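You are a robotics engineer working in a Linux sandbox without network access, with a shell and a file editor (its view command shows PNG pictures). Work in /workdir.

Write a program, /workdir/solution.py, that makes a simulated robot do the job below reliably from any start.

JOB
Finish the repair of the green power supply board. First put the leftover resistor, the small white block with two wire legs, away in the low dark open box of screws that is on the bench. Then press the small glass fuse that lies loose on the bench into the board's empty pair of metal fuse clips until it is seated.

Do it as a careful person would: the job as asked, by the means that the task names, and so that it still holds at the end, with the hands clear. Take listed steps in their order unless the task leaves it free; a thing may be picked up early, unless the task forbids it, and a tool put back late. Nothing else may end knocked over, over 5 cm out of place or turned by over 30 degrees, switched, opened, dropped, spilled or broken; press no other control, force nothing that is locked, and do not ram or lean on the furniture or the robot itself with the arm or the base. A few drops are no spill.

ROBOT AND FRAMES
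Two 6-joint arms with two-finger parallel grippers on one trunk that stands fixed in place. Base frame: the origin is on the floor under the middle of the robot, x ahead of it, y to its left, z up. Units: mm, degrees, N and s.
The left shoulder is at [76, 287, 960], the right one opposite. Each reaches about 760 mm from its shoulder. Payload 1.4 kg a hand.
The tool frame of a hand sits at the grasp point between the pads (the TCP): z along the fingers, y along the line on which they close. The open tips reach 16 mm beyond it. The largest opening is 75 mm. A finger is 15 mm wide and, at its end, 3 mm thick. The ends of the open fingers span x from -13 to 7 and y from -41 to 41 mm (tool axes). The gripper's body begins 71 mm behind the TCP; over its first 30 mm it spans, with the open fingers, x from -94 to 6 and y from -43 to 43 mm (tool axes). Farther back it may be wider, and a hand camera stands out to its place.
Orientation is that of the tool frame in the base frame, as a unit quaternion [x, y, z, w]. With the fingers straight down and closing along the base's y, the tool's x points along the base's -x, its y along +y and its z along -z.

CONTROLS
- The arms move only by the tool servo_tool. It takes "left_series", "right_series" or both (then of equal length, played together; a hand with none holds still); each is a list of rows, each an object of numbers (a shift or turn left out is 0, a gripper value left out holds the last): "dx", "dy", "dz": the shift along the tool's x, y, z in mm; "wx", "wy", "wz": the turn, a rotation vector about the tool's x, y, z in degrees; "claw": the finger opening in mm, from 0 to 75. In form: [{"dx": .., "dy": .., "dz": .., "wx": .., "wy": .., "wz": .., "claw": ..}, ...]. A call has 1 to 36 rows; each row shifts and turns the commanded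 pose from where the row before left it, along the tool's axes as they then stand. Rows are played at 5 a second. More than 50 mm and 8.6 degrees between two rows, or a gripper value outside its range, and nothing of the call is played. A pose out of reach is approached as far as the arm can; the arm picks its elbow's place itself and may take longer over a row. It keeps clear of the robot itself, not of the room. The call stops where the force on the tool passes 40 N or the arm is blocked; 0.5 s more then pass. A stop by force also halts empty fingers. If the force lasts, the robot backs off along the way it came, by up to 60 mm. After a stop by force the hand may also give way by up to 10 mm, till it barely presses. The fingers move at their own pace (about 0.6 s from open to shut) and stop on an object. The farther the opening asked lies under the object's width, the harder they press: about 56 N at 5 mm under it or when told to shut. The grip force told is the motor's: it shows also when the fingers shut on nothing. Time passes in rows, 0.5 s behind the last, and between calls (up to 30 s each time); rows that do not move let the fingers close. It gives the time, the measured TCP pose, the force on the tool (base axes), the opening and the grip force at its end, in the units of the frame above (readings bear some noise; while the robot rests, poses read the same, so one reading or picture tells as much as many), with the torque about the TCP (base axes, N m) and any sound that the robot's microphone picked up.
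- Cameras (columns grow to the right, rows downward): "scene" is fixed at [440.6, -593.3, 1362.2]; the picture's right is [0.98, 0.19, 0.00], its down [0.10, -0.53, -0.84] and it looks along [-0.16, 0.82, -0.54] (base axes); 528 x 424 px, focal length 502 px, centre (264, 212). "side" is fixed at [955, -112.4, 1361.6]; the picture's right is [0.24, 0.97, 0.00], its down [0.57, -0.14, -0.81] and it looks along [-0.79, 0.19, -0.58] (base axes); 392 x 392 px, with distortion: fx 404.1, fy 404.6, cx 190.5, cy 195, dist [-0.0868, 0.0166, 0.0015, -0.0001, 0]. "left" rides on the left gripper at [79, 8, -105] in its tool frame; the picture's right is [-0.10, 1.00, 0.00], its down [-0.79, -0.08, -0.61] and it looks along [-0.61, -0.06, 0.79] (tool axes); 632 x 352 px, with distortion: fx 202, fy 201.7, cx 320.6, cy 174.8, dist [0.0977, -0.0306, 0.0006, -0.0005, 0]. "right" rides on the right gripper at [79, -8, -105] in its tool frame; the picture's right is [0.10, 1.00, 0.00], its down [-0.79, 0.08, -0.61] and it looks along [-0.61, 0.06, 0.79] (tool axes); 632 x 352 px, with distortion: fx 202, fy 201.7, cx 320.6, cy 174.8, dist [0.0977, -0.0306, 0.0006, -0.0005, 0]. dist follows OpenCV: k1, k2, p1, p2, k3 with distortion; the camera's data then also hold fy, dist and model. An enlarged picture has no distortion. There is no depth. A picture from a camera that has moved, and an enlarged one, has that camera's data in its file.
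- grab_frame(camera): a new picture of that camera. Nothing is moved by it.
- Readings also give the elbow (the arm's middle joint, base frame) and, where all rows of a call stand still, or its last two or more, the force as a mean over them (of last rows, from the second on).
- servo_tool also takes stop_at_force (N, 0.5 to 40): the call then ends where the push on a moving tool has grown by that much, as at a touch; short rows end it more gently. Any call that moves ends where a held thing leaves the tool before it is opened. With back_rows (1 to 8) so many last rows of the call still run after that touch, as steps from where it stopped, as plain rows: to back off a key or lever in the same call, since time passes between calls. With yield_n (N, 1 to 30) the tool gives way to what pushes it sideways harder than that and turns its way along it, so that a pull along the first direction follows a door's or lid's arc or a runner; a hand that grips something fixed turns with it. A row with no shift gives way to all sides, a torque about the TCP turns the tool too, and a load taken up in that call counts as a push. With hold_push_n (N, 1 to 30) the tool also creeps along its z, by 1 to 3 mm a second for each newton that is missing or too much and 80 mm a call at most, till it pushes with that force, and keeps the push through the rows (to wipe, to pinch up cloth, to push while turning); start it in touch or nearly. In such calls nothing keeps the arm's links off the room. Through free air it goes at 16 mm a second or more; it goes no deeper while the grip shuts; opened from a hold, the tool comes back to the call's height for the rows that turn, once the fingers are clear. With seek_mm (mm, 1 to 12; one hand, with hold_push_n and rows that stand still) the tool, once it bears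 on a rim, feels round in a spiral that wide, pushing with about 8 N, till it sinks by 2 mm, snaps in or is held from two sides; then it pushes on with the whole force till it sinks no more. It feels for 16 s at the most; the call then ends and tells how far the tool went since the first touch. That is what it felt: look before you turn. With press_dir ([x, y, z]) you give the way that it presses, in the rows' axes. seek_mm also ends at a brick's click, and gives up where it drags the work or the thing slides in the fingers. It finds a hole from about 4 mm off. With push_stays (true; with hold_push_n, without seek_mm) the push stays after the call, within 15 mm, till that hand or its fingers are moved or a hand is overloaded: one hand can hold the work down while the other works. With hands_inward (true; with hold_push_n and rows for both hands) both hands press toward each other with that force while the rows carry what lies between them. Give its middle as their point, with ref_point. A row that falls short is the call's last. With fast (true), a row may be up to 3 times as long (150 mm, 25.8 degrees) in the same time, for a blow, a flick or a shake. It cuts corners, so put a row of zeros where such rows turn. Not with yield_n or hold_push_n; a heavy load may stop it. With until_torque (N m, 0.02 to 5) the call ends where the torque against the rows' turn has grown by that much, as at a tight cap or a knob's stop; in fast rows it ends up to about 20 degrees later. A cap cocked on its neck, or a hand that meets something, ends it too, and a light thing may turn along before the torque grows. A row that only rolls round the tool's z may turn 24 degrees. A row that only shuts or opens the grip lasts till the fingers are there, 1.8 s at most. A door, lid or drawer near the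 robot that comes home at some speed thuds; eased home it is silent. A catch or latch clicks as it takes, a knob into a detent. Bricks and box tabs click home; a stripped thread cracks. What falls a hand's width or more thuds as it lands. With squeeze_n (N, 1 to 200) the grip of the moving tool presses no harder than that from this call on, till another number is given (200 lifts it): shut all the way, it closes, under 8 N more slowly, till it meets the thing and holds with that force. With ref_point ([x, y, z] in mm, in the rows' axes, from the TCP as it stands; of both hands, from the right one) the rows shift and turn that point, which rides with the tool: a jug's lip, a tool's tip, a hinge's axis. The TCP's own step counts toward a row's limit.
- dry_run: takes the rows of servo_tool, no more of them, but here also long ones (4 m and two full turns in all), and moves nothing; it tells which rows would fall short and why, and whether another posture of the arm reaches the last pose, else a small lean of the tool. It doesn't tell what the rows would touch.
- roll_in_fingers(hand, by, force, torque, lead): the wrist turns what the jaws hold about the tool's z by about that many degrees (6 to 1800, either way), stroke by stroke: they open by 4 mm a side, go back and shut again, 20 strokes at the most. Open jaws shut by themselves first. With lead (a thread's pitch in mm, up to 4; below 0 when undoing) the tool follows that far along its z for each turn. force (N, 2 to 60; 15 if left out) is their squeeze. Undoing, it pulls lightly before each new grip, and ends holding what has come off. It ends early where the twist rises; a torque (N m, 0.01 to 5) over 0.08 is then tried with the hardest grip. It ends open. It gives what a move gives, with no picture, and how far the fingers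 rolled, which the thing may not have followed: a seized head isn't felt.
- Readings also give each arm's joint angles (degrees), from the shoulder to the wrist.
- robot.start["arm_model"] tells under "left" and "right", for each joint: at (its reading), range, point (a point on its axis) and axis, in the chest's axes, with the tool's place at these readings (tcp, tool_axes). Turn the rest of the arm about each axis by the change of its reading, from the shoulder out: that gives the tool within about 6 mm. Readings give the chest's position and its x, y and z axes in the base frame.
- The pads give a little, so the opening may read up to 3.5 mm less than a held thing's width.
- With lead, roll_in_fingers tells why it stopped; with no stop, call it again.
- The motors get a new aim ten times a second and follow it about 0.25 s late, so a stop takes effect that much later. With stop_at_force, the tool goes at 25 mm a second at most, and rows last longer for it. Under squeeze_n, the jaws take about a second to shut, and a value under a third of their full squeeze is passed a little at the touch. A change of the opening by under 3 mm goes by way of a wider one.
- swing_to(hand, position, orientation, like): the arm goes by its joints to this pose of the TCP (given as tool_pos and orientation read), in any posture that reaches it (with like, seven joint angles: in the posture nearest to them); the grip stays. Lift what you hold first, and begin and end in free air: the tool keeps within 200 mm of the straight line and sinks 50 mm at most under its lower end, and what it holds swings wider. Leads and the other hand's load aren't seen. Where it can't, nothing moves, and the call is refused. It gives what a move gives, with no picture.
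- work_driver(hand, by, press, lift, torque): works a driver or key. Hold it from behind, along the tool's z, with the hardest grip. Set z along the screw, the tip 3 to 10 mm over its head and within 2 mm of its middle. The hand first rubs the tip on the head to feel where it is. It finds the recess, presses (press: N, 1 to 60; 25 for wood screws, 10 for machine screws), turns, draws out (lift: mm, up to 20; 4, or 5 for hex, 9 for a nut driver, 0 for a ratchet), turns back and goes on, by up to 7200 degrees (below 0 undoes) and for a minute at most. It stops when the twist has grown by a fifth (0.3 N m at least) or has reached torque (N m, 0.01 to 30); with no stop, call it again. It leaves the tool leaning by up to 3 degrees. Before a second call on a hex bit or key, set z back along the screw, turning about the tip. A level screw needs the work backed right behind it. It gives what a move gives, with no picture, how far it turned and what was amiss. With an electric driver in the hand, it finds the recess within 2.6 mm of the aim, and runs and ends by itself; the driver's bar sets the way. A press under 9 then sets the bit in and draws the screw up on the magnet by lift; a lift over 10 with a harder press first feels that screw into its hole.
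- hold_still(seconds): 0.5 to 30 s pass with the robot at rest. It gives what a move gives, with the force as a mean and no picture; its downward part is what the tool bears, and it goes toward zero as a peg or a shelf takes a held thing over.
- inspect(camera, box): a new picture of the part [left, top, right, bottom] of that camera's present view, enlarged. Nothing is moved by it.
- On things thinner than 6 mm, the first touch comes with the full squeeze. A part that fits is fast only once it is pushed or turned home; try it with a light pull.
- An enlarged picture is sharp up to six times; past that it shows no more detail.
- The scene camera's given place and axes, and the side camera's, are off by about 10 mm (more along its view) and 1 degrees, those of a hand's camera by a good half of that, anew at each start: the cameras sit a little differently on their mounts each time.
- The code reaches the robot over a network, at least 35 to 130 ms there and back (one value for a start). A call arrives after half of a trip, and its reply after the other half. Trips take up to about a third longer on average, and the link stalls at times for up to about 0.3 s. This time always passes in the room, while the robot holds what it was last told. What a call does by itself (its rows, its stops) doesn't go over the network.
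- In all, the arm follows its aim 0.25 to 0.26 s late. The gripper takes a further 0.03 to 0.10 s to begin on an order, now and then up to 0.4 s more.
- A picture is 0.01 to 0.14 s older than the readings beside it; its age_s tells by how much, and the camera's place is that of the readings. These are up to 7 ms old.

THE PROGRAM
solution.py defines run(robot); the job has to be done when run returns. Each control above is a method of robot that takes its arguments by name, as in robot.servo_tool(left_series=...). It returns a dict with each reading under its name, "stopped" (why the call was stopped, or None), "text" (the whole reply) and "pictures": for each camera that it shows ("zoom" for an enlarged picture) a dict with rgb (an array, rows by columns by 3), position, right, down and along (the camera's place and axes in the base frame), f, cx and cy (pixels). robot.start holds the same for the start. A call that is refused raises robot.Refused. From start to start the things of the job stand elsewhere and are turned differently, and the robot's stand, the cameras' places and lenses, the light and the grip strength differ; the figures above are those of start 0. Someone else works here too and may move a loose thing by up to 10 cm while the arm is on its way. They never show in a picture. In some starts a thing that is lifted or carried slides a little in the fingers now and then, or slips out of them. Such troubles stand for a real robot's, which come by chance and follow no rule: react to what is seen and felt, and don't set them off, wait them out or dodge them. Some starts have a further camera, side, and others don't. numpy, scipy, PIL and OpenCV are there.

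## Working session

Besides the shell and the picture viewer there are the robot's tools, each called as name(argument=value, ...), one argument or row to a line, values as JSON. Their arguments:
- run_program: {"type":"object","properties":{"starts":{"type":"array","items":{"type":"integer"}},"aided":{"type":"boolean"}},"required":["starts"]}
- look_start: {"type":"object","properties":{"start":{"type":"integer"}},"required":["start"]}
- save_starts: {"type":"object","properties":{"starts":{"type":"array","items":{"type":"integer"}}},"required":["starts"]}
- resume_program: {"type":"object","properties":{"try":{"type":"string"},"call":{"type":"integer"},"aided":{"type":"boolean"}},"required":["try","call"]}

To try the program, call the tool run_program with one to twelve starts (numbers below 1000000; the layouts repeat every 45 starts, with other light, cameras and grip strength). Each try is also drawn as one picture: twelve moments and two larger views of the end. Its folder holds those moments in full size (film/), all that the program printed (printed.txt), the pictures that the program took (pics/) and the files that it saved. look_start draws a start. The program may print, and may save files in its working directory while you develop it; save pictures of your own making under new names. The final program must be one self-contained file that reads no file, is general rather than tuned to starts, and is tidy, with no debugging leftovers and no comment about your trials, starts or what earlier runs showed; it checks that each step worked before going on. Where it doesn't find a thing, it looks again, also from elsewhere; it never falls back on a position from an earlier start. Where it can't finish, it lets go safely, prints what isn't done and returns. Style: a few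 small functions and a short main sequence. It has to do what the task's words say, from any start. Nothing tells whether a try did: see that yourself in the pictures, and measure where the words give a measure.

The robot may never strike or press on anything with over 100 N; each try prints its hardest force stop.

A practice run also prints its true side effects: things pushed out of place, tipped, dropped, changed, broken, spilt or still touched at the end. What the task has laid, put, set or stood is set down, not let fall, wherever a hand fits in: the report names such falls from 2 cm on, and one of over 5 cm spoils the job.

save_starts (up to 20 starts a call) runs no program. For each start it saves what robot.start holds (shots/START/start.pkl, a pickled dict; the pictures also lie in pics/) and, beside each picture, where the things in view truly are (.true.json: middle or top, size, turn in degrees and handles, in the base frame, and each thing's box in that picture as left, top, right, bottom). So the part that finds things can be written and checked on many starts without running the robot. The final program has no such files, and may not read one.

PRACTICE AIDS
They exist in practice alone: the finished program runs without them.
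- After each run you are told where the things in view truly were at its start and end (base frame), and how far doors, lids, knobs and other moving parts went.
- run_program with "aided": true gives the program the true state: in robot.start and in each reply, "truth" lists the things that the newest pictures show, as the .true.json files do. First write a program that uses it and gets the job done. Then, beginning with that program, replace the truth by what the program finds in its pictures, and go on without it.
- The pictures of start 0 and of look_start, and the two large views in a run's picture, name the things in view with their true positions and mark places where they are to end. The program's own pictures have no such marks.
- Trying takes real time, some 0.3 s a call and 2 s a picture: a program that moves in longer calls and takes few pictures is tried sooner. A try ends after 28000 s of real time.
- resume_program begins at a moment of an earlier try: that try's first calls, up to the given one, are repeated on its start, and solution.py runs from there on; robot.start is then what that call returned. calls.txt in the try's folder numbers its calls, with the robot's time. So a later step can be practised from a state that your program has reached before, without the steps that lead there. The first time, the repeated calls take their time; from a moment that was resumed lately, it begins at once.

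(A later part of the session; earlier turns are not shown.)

```bash
cd /workdir; cat src/a_base.py src/b_vision.py src/c_board.py
```

```text
"""Put the leftover resistor into the box of screws, then seat the fuse in the board's clips.

Lengths are in mm, angles in degrees, poses are 4 x 4 matrices in the base frame. The arms'
readings are only roughly true, so each target is measured again from the hand that works on it.
"""
import re

import cv2
import numpy as np
from numpy.linalg import inv, norm
from scipy.optimize import least_squares
from scipy.spatial import cKDTree
from scipy.spatial.transform import Rotation

BENCH = 780.0                       # height of the bench top
UP = np.array([0.0, 0.0, 1.0])
DOWN = np.diag([-1.0, 1.0, -1.0])   # fingers straight down, camera toward the robot
TIP = np.array([7.0, 0.0, 16.0])    # between the pads' corners next to the camera (tool axes)
LEAN = 23.0                         # the fingers lean so that only these corners go down between the clips
RANDOM = np.random.default_rng(0)


class Trouble(Exception):
    """A step did not work out."""


def turn(x=0.0, y=0.0, z=0.0):
    return Rotation.from_rotvec([x, y, z], degrees=True).as_matrix()


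def angles(rotation):
    return Rotation.from_matrix(rotation).as_rotvec(degrees=True)


def frame(rotation=np.eye(3), place=(0, 0, 0)):
    pose = np.eye(4)
    pose[:3, :3], pose[:3, 3] = rotation, place
    return pose


def at(pose, points=(0, 0, 0)):
    return np.asarray(points, float) @ pose[:3, :3].T + pose[:3, 3]


def heading(pose):
    return np.degrees(np.arctan2(pose[1, 0], pose[0, 0]))


def nearest(yaw, to):
    """Of the two headings along an axis, the one nearer to another."""
    return to + (yaw - to + 90) % 180 - 90


def unit(vectors):
    return vectors / norm(vectors, axis=-1, keepdims=True)


# ---------------------------------------------------------------- seeing

class Shape:
    """Point pairs on a thing: (a, b, weight for "a is brighter than b", weight for "a differs from b").

    A shape is placed where one shade of the picture agrees with it best. A cylinder shows its +z side from all round.
    """

    def __init__(self, pairs, shade='red', cylinder=False):
        a, b, brighter, differs = (np.array(column, np.float32) for column in zip(*pairs))
        total = np.abs(brighter).sum() + differs.clip(0).sum()
        self.points, self.brighter, self.differs = np.r_[a, b], brighter / total, differs / total
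        self.shade, self.cylinder = shade, cylinder


def calm_ring(length, width, height):
    ring = [(length * np.cos(a), width * np.sin(a), height) for a in np.radians(range(0, 360, 10))]
    return [(a, b, 0, -1.5) for a, b in zip(ring, ring[1:] + ring[:1])]


def fuse_shape():
    pairs = []
    for d in (.35, .7):
        pairs += [((x * end, (2.6 + d) * side, 0), (x * end, (2.6 - d) * side, 0), .7, .2)
                  for x in (5.6, 6.9, 8.1, 9.4) for end in (-1, 1) for side in (-1, 1)]
        for a in np.radians([-58, -42, -20, 20, 42, 58]):
            y, z = 2.6 * np.sin(a), 2.6 * np.cos(a)
            pairs += [((x + e, y, z), (x - e, y, z), .7, .3) for x, e in ((5, -d), (-5, d), (-10, -d))]
            pairs += [((10 + d, y, -z), (10 - d, y, -z), .7, .2), ((10 + d, y, z), (10 - d, y, z), 0, .4)]
    return pairs + calm_ring(15, 7.5, 0)


def glass_shape():
    """The fuse over any ground: milky glass between two yellow caps."""
    pairs = []
    for end in (-1, 1):
        for a in np.radians([-45, -28, -12, 12, 28, 45]):
            y, z = 2.6 * np.sin(a), 2.6 * np.cos(a)
            pairs += [((end * (5 - d), y, z), (end * (5 + e), y, z), 1, 0) for d, e in ((.3, .3), (.9, .9), (3, 3.5))]
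        pairs += [((x, end * 2, 0), (x, end * 3.3, 0), 1, 0) for x in range(-4, 5, 2)]
    return pairs


def resistor_shape():
    pairs = []
    for side in (-1, 1):
        for x in np.linspace(-9, 9, 10):
            pairs += [((x, 3.6 * side, 4.5), (x, 1.0 * side, 4.5), 1, 0),
                      ((x, 3.9 * side, 4.5), (x, 5.6 * side, 4.5), .3, .5)]
        pairs += [((10.2 * side, y, 4.5), (11.8 * side, y, 4.5), .3, .5) for y in (-3.8, -2.6, 2.6, 3.8)]
        pairs += [((x * side, 0, 0), (x * side, y, 0), 0, .7) for x in range(16, 27, 2) for y in (-1.5, 1.5)]
    pairs += [((x, 3.8, 4.5), (x, -3.8, 4.5), 0, -2) for x in range(-9, 10, 2)]
    pairs += [((x * end, 2.5, 0), (x * end, -2.5, 0), 0, -2) for x in range(18, 31, 3) for end in (-1, 1)]
    return pairs + calm_ring(33, 16, -4.5)


def box_shape():
    """The thin pale rim round the dark opening, and the dark walls on the bench."""
    rim = [(x, 28 * side, 0, side) for x in np.linspace(-42, 42, 9) for side in (-1, 1)]
    rim += [(51.5 * side, y, side, 0) for y in np.linspace(-22, 22, 13) for side in (-1, 1)]
    steps = (0, 0, -4, 0, 1), (0, 0, 0, -6, 1), (6, -52, -2, -50, .6), (30, -52, -8, 0, .3)
    return [((x + a * u, y + a * v, za), (x + b * u, y + b * v, zb), weight, 0)
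            for x, y, u, v in rim for a, za, b, zb, weight in steps]


def finger_shape(opening):
    """The outline of both dark fingertips against the bench, about TIP."""
    outline = [((0, y, z), UP) for y, z in ((.3, -.85), (.7, -.8), (1.9, 0), (2.3, 0))]
    outline += [((x, 0, -.9), (0, -1, 0)) for x in (-.5, -2, -4, -6, -8, -10)]
    outline += [((0, 2.9 - .172 * z, z), (0, 1, 0)) for z in (-2, -4, -7, -10, -13, -17)]
    return [((point + np.multiply(out, gap) + (0, opening / 2, 0)) * (1, side, 1),
             (point - np.multiply(out, min(gap, 1)) + (0, opening / 2, 0)) * (1, side, 1), 1, 0)
            for point, out in outline for side in (-1, 1) for gap in (.25, 2.5)]


FUSE, GLASS = Shape(fuse_shape(), 'blue', True), Shape(glass_shape(), 'cool', True)
RESISTOR, BOX = Shape(resistor_shape()), Shape(box_shape(), 'thick')


class View:
    """An enlarged picture from a hand camera."""

    def __init__(self, picture, camera):
        self.rgb = picture['rgb'].astype(np.float32)
        red, green, blue = (np.log(blur(channel, .8) + 8) for channel in cv2.split(self.rgb))
        black = green < cv2.morphologyEx(green, cv2.MORPH_CLOSE, np.ones((31, 31))) - .85
        thick = np.log(blur(cv2.dilate(self.rgb[..., 0], np.ones((5, 5))), .8) + 8)
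        self.shades = dict(red=red, thick=thick, cool=2 * blue - 1.5 * red,
                           blue=np.where(cv2.dilate(np.uint8(black), np.ones((7, 7))), np.nan, blue))
        self.lens = np.array([[picture['f'], 0, picture['cx'] - .5], [0, picture['f'], picture['cy'] - .5], [0, 0, 1]])
        self.camera, self.eye = camera, at(camera)
        self.matrix = self.lens @ inv(camera)[:3]

    def flat(self, plane, size, scale):
        """The picture laid onto a plane around its origin, and the map from its pixels to ours."""
        grid = [[1 / scale, 0, -size[0] / 2], [0, 1 / scale, -size[1] / 2], [0, 0, 1]]
        warp = (self.matrix @ plane)[:, [0, 1, 3]] @ grid
        return cv2.warpPerspective(self.rgb, warp, (int(size[0] * scale), int(size[1] * scale)),
                                   flags=cv2.INTER_LINEAR | cv2.WARP_INVERSE_MAP), warp

    def onto(self, plane, pose):
        """A seen pose, moved along its line of sight onto a known plane and laid flat; in the plane's axes."""
        eye, seen = at(inv(plane), self.eye), inv(plane) @ pose
        return frame(turn(z=heading(seen)), eye + (at(seen) - eye) * eye[2] / (eye[2] - seen[2, 3]))

    def agreement(self, model, rotations, places):
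        if model.cylinder:
            axis, toward = rotations[..., 0], self.eye - places
            axis = axis * np.sign((axis * toward).sum(1, keepdims=True))
            across = unit(np.cross(toward, axis))
            rotations = np.stack([axis, across, np.cross(axis, across)], -1)
        seen = (self.matrix[:, :3] @ rotations).astype(np.float32) @ model.points.T
        seen += ((places - self.eye) @ self.matrix[:, :3].T)[..., None]
        shade = cv2.remap(self.shades[model.shade], seen[:, 0] / seen[:, 2], seen[:, 1] / seen[:, 2],
                          cv2.INTER_LINEAR, borderValue=np.nan)
        step = np.nan_to_num(np.subtract(*np.hsplit(shade, 2)))
        step /= np.abs(step) + .12
        return step @ model.brighter + step ** 2 @ model.differs

    def fit(self, model, guess, across, depth, turns):
        """The best pose of a shape within these spreads about a guess, and how well it agrees."""
        ray = unit(at(guess) - self.eye)
        side = unit(np.cross(ray, self.camera[:3, 1]))
        spread = np.r_[across, across, depth, turns]

        def poses(trials):
            turned = Rotation.from_euler('xyz', trials[:, 3:] * spread[3:], degrees=True).as_matrix()
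            return guess[:3, :3] @ turned, at(guess) + trials[:, :3] * spread[:3] @ [side, np.cross(ray, side), ray]

        trials = RANDOM.uniform(-1, 1, (6000, 6))
        for shrink in np.geomspace(.3, .01, 12):
            marks = self.agreement(model, *poses(trials)) - .01 * (trials[:, 2:5] ** 2).sum(1)
            best = trials[np.argsort(-marks)[:25]]
            first, second, third = best[RANDOM.integers(25, size=(3, 500))]
            trials = np.r_[best, first + .5 * (second - third) + RANDOM.normal(0, shrink, (500, 6))].clip(-1.2, 1.2)
        rotations, places = poses(best[:1])
        return frame(rotations[0], places[0]), marks.max()


def spots(view, height, measure, count):
    """The places at this height over the work area where a measure of the picture peaks."""
    plane, size = frame(place=(450, 0, height)), (400, 1000)
    image, _ = view.flat(plane, size, 1)
    inside = cv2.erode(np.uint8(image.sum(2) > 0), np.ones((5, 5)))
    white = np.percentile(image[inside > 0], 90, axis=0)
    marks = measure(*(image / white).transpose(2, 0, 1), inside) * inside
    y, x = np.nonzero((marks == cv2.dilate(marks, np.ones((21, 21)))) & (marks > 0))
    return [at(plane, (x[i] - size[0] / 2, y[i] - size[1] / 2, 0)) for i in np.argsort(-marks[y, x])[:count]]


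def blur(image, sigma):
    return cv2.GaussianBlur(np.float32(image), (0, 0), sigma)


def lone_speck(red, green, blue, inside):
    """Fine detail on the pale bench, away from anything big that is dark or coloured."""
    dark = green < np.maximum(.38, .55 * cv2.morphologyEx(green, cv2.MORPH_CLOSE, np.ones((9, 9))))
    _, labels, sizes, _ = cv2.connectedComponentsWithStats(np.uint8(dark | (red > 1.3 * green) | (green > 1.15 * red)))
    clutter = np.uint8((sizes[:, 2:4].max(1) > 36)[labels] & (labels > 0))
    free = 1 - cv2.dilate(cv2.morphologyEx(clutter, cv2.MORPH_CLOSE, np.ones((11, 11))), np.ones((5, 5)))
    shade = np.log(blue + .04)
    busy = np.abs(blur(shade, .7) - blur(shade, 2)) * free
    return free * (blur(busy, 5) - 1.5 * blur(busy, 14)) * blur(free, 20) ** 4


def dark_patch(red, green, blue, inside):
    """A grey-black area about as big as the box, with no green near it."""
    dark = (green < .55) & (red < 1.25 * green) & (green < 1.12 * red) & (inside > 0)
    return blur(dark, 22) - .7 * blur(dark, 60) - 3 * blur(green > 1.2 * red + .01, 30) - .1


# The pale solder dots of the circuit board. Origin: between the clips on the board's face; x along the fuse.
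DOTS = np.array([
    (-69.01, 37.78), (-67.37, 8.94), (-65.59, 41.50), (-64.01, 7.64), (-61.47, 6.22), (-58.21, 41.44),
    (-53.56, 41.05), (-51.36, 3.81), (-45.99, 34.40), (-45.70, 32.06), (-44.92, -5.70), (-44.60, 67.30),
    (-43.28, 99.27), (-42.27, 81.76), (-38.54, 18.47), (-38.24, 99.28), (-37.96, 83.41), (-37.93, 30.43),
    (-24.98, 103.16), (-23.62, 107.62), (-18.95, -5.12), (-18.50, 18.49), (-11.18, 88.06), (-8.39, 13.06),
    (-4.01, 98.60), (-3.14, -3.57), (6.34, 19.24), (13.49, 85.17), (14.38, 79.29), (23.40, 28.85),
    (25.37, 42.99), (25.84, 6.38), (27.44, 11.98), (27.89, 37.60), (28.56, 92.16), (28.74, 68.09),
    (29.80, 107.14), (30.49, -2.76), (31.22, 97.99), (32.56, 65.22), (33.10, 72.69), (33.37, 14.04),
    (40.08, 23.12)])
BOARD_MIDDLE = frame(place=(-14, 52, 0))
BOARD_HEIGHT = BENCH + 35


def mapped(warp, points):
    return cv2.perspectiveTransform(np.array(points, float).reshape(1, -1, 2), warp)[0]


def round_dots(view, plane, size):
    """The pixels of small pale discs on a plane."""
    image, warp = view.flat(plane, size, 5)
    shade = blur(np.log(image[..., 0] + 8), .8)
    disc = np.float32(5.25 - np.hypot(*np.mgrid[-8:9, -8:9])).clip(0, 1)
    like = np.pad(cv2.matchTemplate(shade, disc, cv2.TM_CCOEFF_NORMED), 8)
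    y, x = np.nonzero((like == cv2.dilate(like, np.ones((7, 7)))) & (like > .62) & (blur(shade, 2) - blur(shade, 6) > .06))
    peaks = [p + (before - after) / (2 * (before + after) - 4 * like[y, x] - 1e-9) for p, before, after in (
        (x, like[y, x - 1], like[y, x + 1]), (y, like[y - 1, x], like[y + 1, x]))]
    return mapped(warp, np.transpose(peaks)[np.argsort(-like[y, x])[:90]]) if len(x) else np.zeros((0, 2))


def on_board(view, board, pixels):
    return mapped(inv((view.matrix @ board)[:, [0, 1, 3]]), pixels)


def match_dots(seen, most_turn, most_shift):
    """Guesses which of DOTS are which of the seen points, from the similarities that explain most of them."""
    known, found = DOTS @ [1, 1j], seen @ [1, 1j]
    i, j = np.nonzero(np.triu(abs(abs(known[:, None] - known) - 27) < 17))
    k, m = np.nonzero(abs(abs(found[:, None] - found) - 29) < 20)
    factors = (found[m] - found[k]) / (known[j] - known[i])[:, None]
    u, v = np.nonzero((abs(abs(factors) - 1) < .12) & (abs(np.angle(factors, deg=True)) <= most_turn))
    shifts = found[k[v]] - factors[u, v] * known[i[u]]
    placed = (factors[u, v, None] * known + shifts[:, None])[abs(shifts) < most_shift]
    gaps, partners = cKDTree(seen).query(np.dstack([placed.real, placed.imag]), distance_upper_bound=1.5)
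    order = np.argsort(-(1 - (gaps / 1.5) ** 2).clip(0).sum(1))
    return [(np.nonzero(gaps[n] < 1.5)[0], partners[n][gaps[n] < 1.5]) for n in order[:30]]


def settle_match(view, pixels, i, j):
    for gate in (1.5, 1.5, 1, .6, .35):
        if len(set(i)) < 5:
            return None, 0
        pairs = np.c_[DOTS[i], np.zeros(len(i))], pixels[j], view.lens, None
        _, spin, shift = cv2.solvePnP(*pairs, flags=cv2.SOLVEPNP_SQPNP)
        spin, shift = cv2.solvePnPRefineLM(*pairs, spin, shift)
        board = view.camera @ frame(cv2.Rodrigues(spin)[0], shift.ravel())
        i, j = np.nonzero(norm(DOTS[:, None] - on_board(view, board, pixels), axis=2) < gate)
    return board, len(i) if board[2, 2] > .97 else 0


def fit_board(view, board, most_turn=10, most_shift=25):
    """The pose of the clips from the board's dots, and how many dots agree with it."""
    for limits in ((most_turn, most_shift), (10, 25)):
        pixels = round_dots(view, board @ BOARD_MIDDLE, (175, 155) if limits[0] < 90 else (240, 240))
        matches = match_dots(on_board(view, board, pixels), *limits) if len(pixels) > 5 else []
        pose, count = max((settle_match(view, pixels, *match) for match in matches),
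                          key=lambda found: found[1], default=(None, 0))
        if not count:
            break
        board = pose
    return board, count


def greenish(red, green):
    return green > 1.07 * red + .005


def green_patch(red, green, blue, inside):
    return blur(greenish(red, green), 30) - .03
```

```bash
cd /workdir; cat src/d_arm.py src/e_things.py
```

```text
# ---------------------------------------------------------------- moving

def told_camera(picture):
    axes = Rotation.from_matrix(np.transpose([picture[key] for key in ('right', 'down', 'along')]))
    return frame(axes.as_matrix(), picture['position'])


def tilts(pose, yaw):
    """Roll, pitch and twist of a hand against one that points straight down at this heading."""
    return Rotation.from_matrix(turn(z=-yaw) @ pose[:3, :3] @ DOWN).as_euler('XYZ', degrees=True)


class Arm:
    """One arm with its camera. It moves by its readings (told) and sees by those less their known tilt (pose)."""
    JOINTS = [0, 1, 3, 4, 5, 6]
    LEAST_ELBOW = 33    # a straighter arm cannot be steered

    def __init__(self, robot, side):
        self.robot, self.side, self.out = robot, side, 1 if side == 'left' else -1
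        self.held, self.snapped, self.tilt = None, False, np.zeros(3)
        self.model = {key: np.array(value, float) for key, value in robot.start['arm_model'][side].items()}
        self.chest = np.array(robot.start['chest position'])
        self.picture = robot.start['pictures'][side]
        self.read(robot.start)
        self.told_mount = self.mount = inv(self.told) @ told_camera(self.picture)

    def read(self, reply):
        self.told = frame(Rotation.from_quat(reply[self.side + '_orientation']).as_matrix(),
                          reply[self.side + '_tool_pos'])
        self.joints = np.array(reply[self.side + '_joint angles'])[self.JOINTS]
        self.opening = reply[self.side + '_opening']
        for sound in re.findall(r'\b(snap|pop)\b', reply['text']):
            self.snapped = sound == 'snap'
        return reply

    def swivel(self, place):
        return np.degrees(np.arctan2(*(place - self.model['point'][0])[1::-1]))

    def true(self, told):
        return frame(turn(*turn(z=self.swivel(at(told))) @ self.tilt) @ told[:3, :3], at(told))

    @property
    def pose(self):
        return self.true(self.told)

    @property
    def tip(self):
        return at(self.pose, TIP)

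    @property
    def outward(self):
        return turn(z=self.swivel(self.tip))[:, 0]

    def level_by(self, seen):
        """Learn the tilt of the readings from the seen pose of something level; gives that pose anew."""
        in_hand = inv(self.pose) @ seen
        self.tilt += np.degrees(np.cross(seen[:3, 2], UP)) @ turn(z=self.swivel(at(self.told)))
        return self.pose @ in_hand

    def look(self, point, zoom):
        """An enlarged picture about a point."""
        picture = self.picture
        lens = np.array([[picture['f'], 0, picture['cx']], [0, picture['f'], picture['cy']], [0, 0, 1]])
        ray = at(inv(self.pose @ self.mount), point)
        ray[2] = max(ray[2], .6 * norm(ray[:2]))
        middle = cv2.projectPoints(ray[None], np.zeros(3), np.zeros(3), lens, np.array(picture['dist']))[0].ravel()
        size = np.array(picture['rgb'].shape[1::-1])
        half = size / zoom / 2
        middle = middle.clip(half, size - half)
        reply = self.robot.inspect(camera=self.side, box=np.r_[middle - half, middle + half].tolist())
        self.told = told_camera(reply['pictures']['zoom']) @ inv(self.told_mount)
        return View(reply['pictures']['zoom'], self.pose @ self.mount)

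    def forward(self, joints):
        """What the tool's pose reads at these joint angles."""
        model = self.model
        rotation, place = model['tool_axes'].T, model['tcp']
        for i, angle in reversed(list(zip(self.JOINTS, joints))):
            swing = cv2.Rodrigues(unit(model['axis'][i]) * np.radians(angle - model['at'][i]))[0]
            rotation, place = swing @ rotation, swing @ (place - model['point'][i]) + model['point'][i]
        return frame(rotation, place + self.chest)

    def solve(self, place, yaw, lean, roll=0, point=TIP):
        """Joints that put a point of the hand at a place, as near as they can to a heading, lean and roll."""
        def misfit(joints):
            pose = self.true(self.forward(joints))
            return np.r_[at(pose, point) - place, (tilts(pose, yaw) - (roll, -lean, 0)) * (.3, .2, 1)]

        low, high = (self.model['range'][self.JOINTS] + (5, -5)).T
        low[2], swivel = self.LEAST_ELBOW, self.swivel(place)
        wrist = np.clip((swivel - yaw + 180) % 360 - 180, -100, 100)
        result = least_squares(misfit, [-self.out * swivel, 50, 60, 55, 90, -self.out * wrist], bounds=(low, high), max_nfev=60)
        return result.x, norm(result.fun)

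    def easiest(self, place, yaw, lean):
        """The heading along an axis that the arm can best take there, and the lean and roll that it then has."""
        postures = [(*self.solve(place, either, lean), either) for either in (yaw, yaw + 180)]
        joints, _, yaw = min(postures, key=lambda posture: posture[1] + abs(posture[0][5]) / 30)
        roll, pitch, _ = tilts(self.true(self.forward(joints)), yaw)
        return yaw, -pitch, roll

    def play(self, poses, claw=None, **options):
        rows = []
        for before, after in zip([self.told] + poses, poses):
            step = inv(before) @ after
            rows.append(dict(zip(('dx', 'dy', 'dz', 'wx', 'wy', 'wz'), np.r_[at(step), angles(step[:3, :3])].tolist())))
            if claw is not None:
                rows[-1]['claw'] = float(claw)
        for first in range(0, len(rows), 36):
            reply = self.read(self.robot.servo_tool(**{self.side + '_series': rows[first:first + 36]}, **options))
            if self.held is not None and self.opening < 2.5:
                self.held = None
                raise Trouble('the part slipped out of the fingers')
            if reply['stopped']:
                raise Trouble(reply['stopped'])

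    def shift(self, offset):
        parts = np.linspace(0, 1, int(norm(offset) / 25) + 2)[1:]
        self.play([frame(place=np.multiply(offset, part)) @ self.told for part in parts])

    def go(self, place, yaw, lean, roll=0, point=TIP, claw=None):
        """Go to a posture joint by joint, never lower than its lower end."""
        joints, _ = self.solve(np.array(place, float), yaw, lean, roll, point)
        lowest = min(self.forward(joints)[2, 3], self.told[2, 3])
        for count in range(1, 80):
            poses = [self.forward(step) for step in np.linspace(self.joints, joints, count + 1)[1:]]
            for pose in poses:
                pose[2, 3] = max(pose[2, 3], lowest)
            steps = [inv(before) @ after for before, after in zip([self.told] + poses, poses)]
            if all(norm(at(step)) < 35 and norm(angles(step[:3, :3])) < 8 for step in steps):
                break
        self.play(poses, claw)

    def stroke(self, way, depth):
        """One quick move to a touch and a push beyond it, slanted inward as the soft joints give way outward."""
        touch = frame(place=way) @ self.told
        self.play([touch, frame(place=-depth * (UP + .45 * self.outward)) @ touch])

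    def grip(self, claw, **options):
        self.play([self.told] * 4, claw, **options)

    def press(self, force, seconds):
        self.play([self.told] * int(5 * seconds), hold_push_n=force, press_dir=(-self.told[2, :3]).tolist())

    def lift(self, height):
        """With a bent elbow, friction draws the hand inward as it starts upward, so it is sent outward first."""
        if self.tip[2] < height - 4:
            self.shift(14 * UP + np.clip((self.joints[2] - 38) / 4, 0, 4.5) * self.outward)
        for _ in range(8):
            if self.tip[2] < height - 4:
                self.shift(UP * max(height - self.tip[2], 8))

    def rise(self):
        """Straight up out of whatever is round the fingers, then over everything, leaning if need be."""
        self.lift(BENCH + 75)
        if self.tip[2] < BENCH + 105:
            yaw = heading(self.pose @ frame(DOWN))
            self.go(np.r_[self.tip[:2], BENCH + 120], yaw, -tilts(self.pose, yaw)[1])

    def lower(self, error, gap, until=lambda: False):
        """Step down to a gap over a target, or onto what is in the way, steering by error(); gives what is left of it.

        The joints' play allows no step back up."""
        heights = []
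        while True:
            miss = error()
            heights.append(self.tip[2])
            if -miss[2] < gap or until() or len(heights) > 6 and heights[-6] - heights[-1] < 3:
                return miss
            self.shift(np.r_[.6 * miss[:2], -np.clip((-miss[2] - gap) / 4, 3, 12)])


# ---------------------------------------------------------------- the things

class Thing:
    """Something on the bench, with the pose at which the hand's camera saw it last."""
    VIEWPOINTS = [(0, 0), (70, 70), (70, -70), (0, 140), (0, -140), (-70, 0)]

    def __init__(self, arm):
        self.arm, self.pose, self.name = arm, None, type(self).__name__.lower()
        self.viewpoints = list(np.add(self.AREA, self.VIEWPOINTS))

    def search(self):
        """Look from one place after another; the next search begins at the next one."""
        for _ in self.viewpoints:
            x, y = self.viewpoints[0]
            self.viewpoints = self.viewpoints[1:] + self.viewpoints[:1]
            self.arm.go((x, y, BENCH + 190), 0, 0)
            self.pose = self.find(self.arm.look((x + 30, y, BENCH), 2))
            if self.pose is not None:
                return
        raise Trouble(f'the {self.name} is not to be seen')

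    def keep(self, pose, sure):
        if not sure:
            raise Trouble(f'the {self.name} is not where it was')
        self.pose = pose

    def approach(self, heights, lean, point=TIP, claw=None):
        """Come down over the thing, lined up with it and looking again at each height; gives the heading."""
        yaw = self.arm.easiest(at(self.pose), heading(self.pose), lean)[0]
        for height in heights:
            self.arm.go(at(self.pose) + height * UP, yaw, lean, point=point, claw=claw)
            self.track(25 if height > 50 else 10)
            yaw = nearest(heading(self.pose), yaw)
        return yaw


class Box(Thing):
    AREA = (400, 220)

    def find(self, wide):
        fits = []
        for spot in spots(wide, BENCH + 30, dark_patch, 2):
            view = self.arm.look(spot, 2.5)
            fits += [view.fit(BOX, frame(turn(z=yaw), spot + 22 * UP), 25, 20, (5, 5, 25)) for yaw in range(0, 180, 30)]
        return best_of(fits, .56)

    def track(self, reach=9):
        guess = frame(turn(z=heading(self.pose)), at(self.pose))
        pose, mark = self.arm.look(at(guess), 1.5).fit(BOX, guess, reach, 12, (6, 6, 8))
        self.keep(pose, mark > .4)


class Board(Thing):
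    AREA = (380, -60)

    def find(self, wide):
        for spot in spots(wide, BOARD_HEIGHT, green_patch, 2):
            pose, count = fit_board(self.arm.look(spot, 3.5), frame(place=spot) @ inv(BOARD_MIDDLE), 180, 150)
            if count >= 12:
                return self.arm.level_by(pose)

    def track(self, reach=10):
        pose, count = fit_board(self.arm.look(at(self.pose, (0, 22, 0)), 2.2), self.pose, 10, reach + 15)
        self.keep(pose, count >= 9)

    def way_to_clips(self, point):
        """From a point of the hand to the middle of the clips, measured anew."""
        self.track()
        return -turn(z=heading(self.pose)) @ at(inv(self.pose) @ self.arm.pose, point)


class Part(Thing):
    floor = BENCH

    def find(self, wide):
        fits = []
        for spot in spots(wide, BENCH + self.RADIUS, lone_speck, 6):
            fits.append(self.arm.look(spot, 6).fit(self.FAR, frame(place=spot), 9, 25, (0, 5, 90)))
            if fits[-1][1] > .42:
                break
        return best_of(fits, .3)

    def track(self, reach=5):
        """Close to the fingers and in their shadow, a weak match leaves the pose as it is."""
        view = self.arm.look(at(self.pose), 4 if reach > 10 or self.RADIUS > 4 else 6)
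        pose, mark = view.fit(self.FAR if reach > 10 else self.NEAR, self.pose, reach, 15, (0, 6, max(reach / 2, 4)))
        if mark > .28 or self.arm.tip[2] > self.floor + 25:
            level = frame(place=(self.floor + self.RADIUS) * UP)
            self.keep(level @ view.onto(level, pose), mark > .2)


class Resistor(Part):
    AREA, FAR, NEAR, RADIUS, WIDTH, OPENING = (330, 140), RESISTOR, RESISTOR, 4.5, 10, 21


class Fuse(Part):
    AREA, FAR, NEAR, RADIUS, WIDTH, OPENING = (370, -170), FUSE, GLASS, 2.6, 5.2, 14


def best_of(fits, least):
    pose, mark = max(fits, key=lambda found: found[1], default=(None, 0))
    return pose if mark > least else None
```

```bash
cd /workdir; cat src/f_job.py src/hooks.py src/resume.py src/x8.py
```

```text
# ---------------------------------------------------------------- the job

def calibrate(arm):
    """Find where the camera sits on the hand, from the fingertips seen against bare bench."""
    for y in (430, 330, 500):
        arm.go((410, arm.out * y, BENCH + 105), 0, 0, claw=55)
        view, model = arm.look(arm.tip, 5), Shape(finger_shape(arm.opening))
        tips, _ = view.fit(model, arm.pose @ frame(place=TIP), 16, 22, (0, 0, 2))
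        tips, mark = view.fit(model, tips, 1, 2, (0, 0, 1))
        if mark > .72:
            arm.mount = frame(place=TIP) @ inv(tips) @ view.camera
            return
    raise Trouble('the fingertips are not to be seen')


def pick_up(arm, part, lean, ahead):
    """Set the fingers' corners on the bench, so far behind the part's middle, and close them."""
    def error(reach=5):
        part.track(reach)
        return at(part.pose) - turn(z=yaw) @ (ahead, 0, part.RADIUS) - arm.tip

    def set_down(gap):
        arm.lower(error, gap)
        arm.press(3, 2)
        part.floor = arm.tip[2]
        return error(8) @ turn(z=yaw)

    yaw = part.approach((110, 55), lean, claw=part.OPENING + 10)
    set_down(8)    # only a touch tells where the bench is, and with it how far off the part lies
    for slack in (.5, .7, .9):
        arm.lift(part.floor + 24)
        arm.grip(part.OPENING)
        along, across, _ = set_down(3)
        if abs(along) < slack * part.WIDTH / 2 and abs(across) < part.WIDTH / 2:
            break
    else:
        raise Trouble(f'the fingers do not get round the {part.name}')
    held = inv(arm.pose) @ part.pose
    axis = held[:3, 0] * np.sign(held[0, 0])
    for squeeze in (4, 20):
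        arm.grip(0, squeeze_n=squeeze)
    if abs(arm.opening - part.WIDTH + 1.1) > 1:
        arm.grip(part.OPENING)
        raise Trouble(f'the fingers did not get the {part.name}')
    arm.held = frame(turn(y=-np.degrees(np.arctan2(axis[2], axis[0]))) @ DOWN, at(held) * (1, 0, 1))
    arm.lift(part.floor + 25)


def lay_in_box(arm, box):
    def error():
        box.track()
        return at(box.pose) - at(arm.pose @ arm.held)

    arm.rise()
    box.approach((85, 40), 15, at(arm.held))
    arm.lower(error, 0)
    arm.press(3, 4.4)
    if arm.tip[2] > box.pose[2, 3] - 12:
        raise Trouble('the resistor does not go down into the box')
    arm.held = None
    arm.grip(18)
    arm.lift(box.pose[2, 3] + 30)


def put_away_resistor(arm, box, resistor):
    box.search()
    if arm.held is None:
        resistor.search()
        pick_up(arm, resistor, 15, 4)
    lay_in_box(arm, box)


def measure_held(arm):
    """The camera cannot tell whether the fuse sits higher or farther ahead; closing fingers mostly change its height."""
    guess = arm.pose @ arm.held
    view = arm.look(at(guess), 6)
    seen, mark = view.fit(GLASS, guess, 4, 0, (0, 6, 2))
    if mark > .45:
        back, _, above = at(inv(guess), view.eye)
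        raised = guess @ frame(place=UP * np.clip(-.85 * view.onto(guess, seen)[0, 3] * above / back, -2.5, 2.5))
        arm.held = inv(arm.pose) @ raised @ frame(place=at(view.onto(raised, seen)))


def lay_in_clips(arm, board):
    """Let the fuse go only once it is down between the clips' walls; gives the hand's heading."""
    def error():
        return board.way_to_clips(at(arm.held))

    arm.rise()
    yaw = board.approach((85, 50), LEAN, at(arm.held))
    for _ in range(6):
        arm.lower(error, 28)
        measure_held(arm)
        along, across, down = arm.lower(error, 7.5) @ turn(z=yaw)
        if abs(along) < 2 and abs(across) < 1.7 and -down < 8.5:
            arm.held = None
            arm.grip(15)
            arm.lift(arm.tip[2] + 28)
            return yaw
        arm.lift(arm.tip[2] + 32)
    raise Trouble('the fuse does not go down between the clips')


def press_home(arm, board, yaw, ahead):
    """Press on the glass with the corners of the shut fingers till the clips snap.

    It takes one quick stroke: under a slow push the wrist gives way and the fingers roll the fuse."""
    def error():
        return board.way_to_clips(TIP) - turn(z=yaw) @ (ahead, 0, 0)

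    arm.look(at(board.pose), 6)
    arm.grip(0)
    strokes = [20, 28, 36]
    for _ in range(8):
        miss = arm.lower(error, 13, until=lambda: arm.snapped)
        if norm(miss[:2]) < 1.6 and not arm.snapped:
            arm.stroke(miss * (.6, .6, 1) + 7 * UP, strokes.pop(0))
            board.track()
        arm.lift(arm.tip[2] + 30)
        board.track()
        arm.look(at(board.pose), 6)
        if arm.snapped:
            return
        if not strokes:
            break
    raise Trouble('the fuse did not snap in')


def seat_fuse(arm, board, fuse):
    board.search()
    lean = arm.easiest(at(board.pose), heading(board.pose), LEAN)[1]
    ahead = 58 / lean    # a hand that leans more needs more room behind the fingers
    if arm.held is None:
        fuse.search()
        pick_up(arm, fuse, min(lean, 27), ahead)
    press_home(arm, board, lay_in_clips(arm, board), ahead)


def park(arm):
    arm.rise()
    arm.go((250, 400 * arm.out, 1000), 0, 0)


def persist(step, arm, *things):
    """Try a step till it has worked, going up and clear after each failure."""
    for tries_left in reversed(range(5)):
        try:
            return step(arm, *things)
        except Trouble as trouble:
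            print(f'{step.__name__}: {trouble}')
            if not tries_left or 'snap' in str(trouble):
                raise
            arm.rise()


def run(robot):
    left, right = Arm(robot, 'left'), Arm(robot, 'right')
    try:
        for arm in (left, right):
            if arm.pose[2, 3] < 950:
                arm.shift((-60, 0, 70))
        park(right)
        calibrate(left)
        persist(put_away_resistor, left, Box(left), Resistor(left))
        park(left)
        calibrate(right)
        persist(seat_fuse, right, Board(right), Fuse(right))
        park(right)
        print('Done.')
    except Trouble as trouble:
        print('Not done:', trouble)




import pickle, sys, time, traceback
np.set_printoptions(precision=1, suppress=True, linewidth=200)
LOG=[];TRUTH={};ARM=[None]
_out=open('trace.txt','w')
def say(*a):
    print(*a,file=_out,flush=True)
def where(k=2):
    f=sys._getframe(k);n=[]
    while f and f.f_code.co_name not in('run','persist','_run'):
        if f.f_code.co_name not in ('error','<listcomp>','play','look','move','way_to_clips','<lambda>'): n.append(f.f_code.co_name)
        f=f.f_back
    return '.'.join(n[::-1][-3:])
_read=Arm.read
def read(self,reply):
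    self.reply=reply;self.F=np.array(reply[self.side+'_ft_force'])
    for t in reply.get('truth') or []: TRUTH[t['name']]=t
    return _read(self,reply)
Arm.read=read
class Spy:
    def __init__(s,r): s.r=r
    def __getattr__(s,n): return getattr(s.r,n)
    def inspect(s,**k): s.last=s.r.inspect(**k);return s.last
_look=Arm.look
def look(self,point,zoom):
    if not isinstance(self.robot,Spy): self.robot=Spy(self.robot)
    v=_look(self,point,zoom);r=self.robot.last;ARM[0]=self
    for t in r.get('truth') or []: TRUTH[t['name']]=t
    if 'heard' in r['text']: say('INSPECT HEARD',r['text'][-200:])
    pic=dict(r['pictures']['zoom']);pic['jpg']=cv2.imencode('.png',pic.pop('rgb'))[1]
    LOG.append(dict(tag=where()+'_'+self.side[0],cam=self.side,pic=pic,pose=self.pose,camera=v.camera,w=self.opening,truth=[t for t in r.get('truth') or [] if any(k in t['name'] for k in('fuse','resistor','screws','supply'))],zoom=zoom,point=point,clock=self.reply['clock'],held=self.held,tilt=self.tilt.copy(),fits=[]))
    say('  look',len(LOG)-1,LOG[-1]['tag'],np.array(point),zoom,[(t['name'][-5:],t['centre'],t['yaw'],t['tilt']) for t in LOG[-1]['truth']])
    return v
Arm.look=look
_play=Arm.play
def play(self,poses,claw=None,**o):
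    p0=at(self.told)
    try: _play(self,poses,claw,**o)
    finally:
        r=self.reply;o.pop('press_dir',0)
        extra=[l for l in r['text'].split('\n') if not l.startswith(('left_','right_','chest','clock','truth')) and 'joints allow' not in l and l.strip()]
        say('t%.1f'%r['clock'],self.side[0],where(),'d',at(poses[-1])-p0,'got',at(self.told)-p0,'tip',self.tip,'F',self.F,'w',self.opening,o or '',('STOP '+r['stopped']) if r['stopped'] else '',' '.join(extra)[:300])
Arm.play=play
_fit=View.fit
def fit(self,model,guess,*a):
    p,m=_fit(self,model,guess,*a);name=[k for k,v in globals().items() if v is model] or ['FINGER']
    LOG[-1]['fits'].append((name[0],guess,a,p,m))
    say('   #%d'%(len(LOG)-1),name[0],'%.2f'%m,at(p),'yaw %.1f'%heading(p),'moved',at(p)-at(guess),'tool',at(inv(ARM[0].pose)@p))
    return p,m
View.fit=fit
_fb=fit_board
def fit_board(view,guess,*a):
    p,n=_fb(view,guess,*a);A=ARM[0];rel=inv(p)@A.pose
    LOG[-1]['fits'].append(('BOARD',guess,a,p,n))
    say('   #%d'%(len(LOG)-1),'BOARD',n,at(p),'yaw %.1f'%heading(p),'tip',at(rel,TIP),'tilts',tilts(rel,nearest(0,heading(rel@frame(DOWN)))  if abs(heading(rel@frame(DOWN)))<90 else 180),*(('fuse',at(rel@A.held),(rel@A.held)[1:3,0]*57.3) if A.held is not None else ()))
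    return p,n
_print=print
def print(*a,**k):
    _print(*a,**k)
    if 'file' not in k: _print('!!',*a,file=_out,flush=True)
_run=run
def run(robot):
    try: _run(robot)
    except Exception: print(traceback.format_exc()[-600:])
    finally: pickle.dump(LOG,open('log.pkl','wb'))

def resumed(robot, side, rundir, index):
    """dev: an Arm and the board pose as they were at a look of an earlier try"""
    n=int(rundir.split('start')[-1]);st=pickle.load(open(f'/workdir/shots/{n}/start.pkl','rb'))
    class R:
        start=st
        def __getattr__(s,k): return getattr(robot,k)
    A=Arm(R(),side);L=pickle.load(open(f'/workdir/runs/{rundir}/log.pkl','rb'));l=L[index]
    A.mount=inv(l['pose'])@l['camera'];A.held=l['held'];A.tilt=l.get('tilt',np.zeros(3)).copy();A.read(robot.servo_tool(**{side+'_series':[{}]}))
    B=Board(A);B.pose=[f[3] for k in L[:index+1] for f in k['fits'] if f[0]=='BOARD' and f[4]>9][-1]
    return A,B
def tf():
    t=TRUTH.get('glass fuse');return t and (t['centre'],t['yaw'],t['tilt'])
def where_fuse(A,B,reach=8):
    B.track();v=A.look(at(B.pose),6);b=B.pose
    p,m=v.fit(GLASS,b@frame(place=(0,0,4.6)),reach,0,(0,8,8));e=at(inv(b),v.eye);q=at(inv(b)@p);q=e+(q-e)*(4.6-e[2])/(q[2]-e[2])
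    say('FUSE at',q,'%.2f'%m,tf(),'snapped',A.snapped);return q

def _run(robot):
    A,B=resumed(robot,'right','036_start1',106)
    for k in range(10):
        m=B.way_to_clips(TIP);print(k,at(inv(B.pose)@A.pose,TIP),A.F,tf(),A.snapped,A.joints)
        if A.snapped: break
        A.shift(-4*(UP+.5*A.outward))
    A.lift(A.tip[2]+30)
```

resume_program(
  try="036_start1",
  call=234,
  aided=true,
)

```text
start 1: the program ran to its end; ended at 179 s after 26 calls; force stops 0; side effects: none; picture: runs/037_start1/film.png
truly, at the start (base frame, mm): power resistor middle [424.0, 61.0, 784.0], turned 142.0 degrees; box of wood screws middle [579.0, 188.0, 806.0], turned -82.0 degrees; power supply board middle [587.0, -22.0, 813.0], turned 55.0 degrees; glass fuse middle [490.0, -180.0, 783.0], turned -90.0 degrees; fan rotor middle [582.0, -18.0, 797.0], turned to -0.0 degrees (shut 0.0, open 360.0)
truly, at the end (base frame, mm): power resistor middle [585.0, 181.0, 787.0], turned 99.0 degrees; box of wood screws middle [579.0, 188.0, 806.0], turned -82.0 degrees; power supply board middle [584.0, -24.0, 813.0], turned 53.0 degrees; glass fuse middle [629.0, -36.0, 819.0], turned -126.0 degrees; fan rotor middle [579.0, -20.0, 797.0], turned to 0.2 degrees (shut 0.0, open 360.0); board wire middle [684.0, 17.0, 790.0]; board wire middle [680.0, 26.0, 790.0]; air gun hose middle [777.0, -106.0, 811.0]; iron cord middle [802.0, -211.0, 788.0]; air heat knob middle [866.0, 36.0, 848.0], turned to 0.0 degrees (shut 0.0, open 270.0); air flow knob middle [884.0, -11.0, 848.0], turned to 135.0 degrees (shut 0.0, open 270.0); air switch middle [886.0, 11.0, 809.0], turned to -12.0 degrees (shut -12.0, open 12.0); iron heat knob middle [901.0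, -58.0, 848.0], turned to 0.0 degrees (shut 0.0, open 270.0); iron switch middle [900.0, -26.0, 809.0], turned to -12.0 degrees (shut -12.0, open 12.0); test probe middle [941.0, 133.0, 787.0], turned 11.0 degrees; right bench drawer middle [581.0, -375.0, 666.0], slid to 0.0 (shut 0.0, open 300.0)
truly, parts that move: fan rotor turns from 0 (shut) to 360 (open) degrees: -0 at the start, -0 to 0.2 on the way, 0.2 at the end; left bench drawer slides from 0 (shut) to 300 (open) mm: 0 at the start, 0 to 0 on the way, 0 at the end; air heat knob turns from 0 (shut) to 270 (open) degrees: 0 at the start, 0 to 0 on the way, 0 at the end; air flow knob turns from 0 (shut) to 270 (open) degrees: 135 at the start, 135 to 135 on the way, 135 at the end; iron heat knob turns from 0 (shut) to 270 (open) degrees: 0 at the start, 0 to 0 on the way, 0 at the end; right bench drawer slides from 0 (shut) to 300 (open) mm: 0 at the start, 0 to 0 on the way, 0 at the end; air switch turns from -12 (shut) to 12 (open) degrees: -12 at the start, -12 to -12 on the way, -12 at the end; iron switch turns from -12 (shut) to 12 (open) degrees: -12 at the start, -12 to -12 on the way, -12 at the end
0 [-0.6  0.3  7.5] [5.5 2.2 3.4] ([633.0, -33.0, 819.0], -124.0, 2) False [ 21.5  62.7  48.9  30.2  72.3 -25.8]
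1 [0.1 0.2 7.3] [10.3  3.4  3.6] ([633.0, -33.0, 819.0], -124.0, 2) False [ 21.5  61.6  51.5  27.7  72.2 -25.8]
2 [0.5 0.3 6.4] [4.9 2.1 4.5] ([633.0, -32.0, 819.0], -124.0, 11) False [ 21.5  61.5  52.2  26.9  72.1 -25.8]
3 [ 1.1 -0.1  6.2] [6.9 2.  4.5] ([634.0, -31.0, 819.0], -124.0, 11) False [ 21.5  60.9  53.9  25.1  72.1 -25.8]
4 [ 1.5 -0.2  6.3] [6.6 2.5 5.7] ([634.0, -31.0, 819.0], -124.0, 11) False [ 21.5  60.2  55.6  23.3  72.  -25.8]
5 [ 2.  -0.1  6.3] [4.4 1.9 4.7] ([634.0, -31.0, 819.0], -124.0, 12) False [ 21.5  59.7  56.9  21.9  72.  -25.8]
6 [ 2.  -0.2  6.3] [5.1 2.5 5.3] ([635.0, -31.0, 819.0], -124.0, 12) False [ 21.5  59.   58.6  20.1  71.9 -25.8]
7 [ 2.5 -0.2  6.3] [8.2 3.7 4.9] ([635.0, -30.0, 819.0], -124.0, 13) False [ 21.4  58.6  60.   18.6  71.9 -25.8]
8 [ 2.8 -0.1  6.3] [3.2 2.  6.4] ([635.0, -30.0, 819.0], -123.0, 13) False [ 21.4  58.1  61.3  17.1  71.8 -25.8]
9 [ 3.  -0.1  6.3] [4.9 2.  6.5] ([635.0, -30.0, 819.0], -123.0, 13) False [ 21.4  57.6  62.9  15.3  71.7 -25.9]
```

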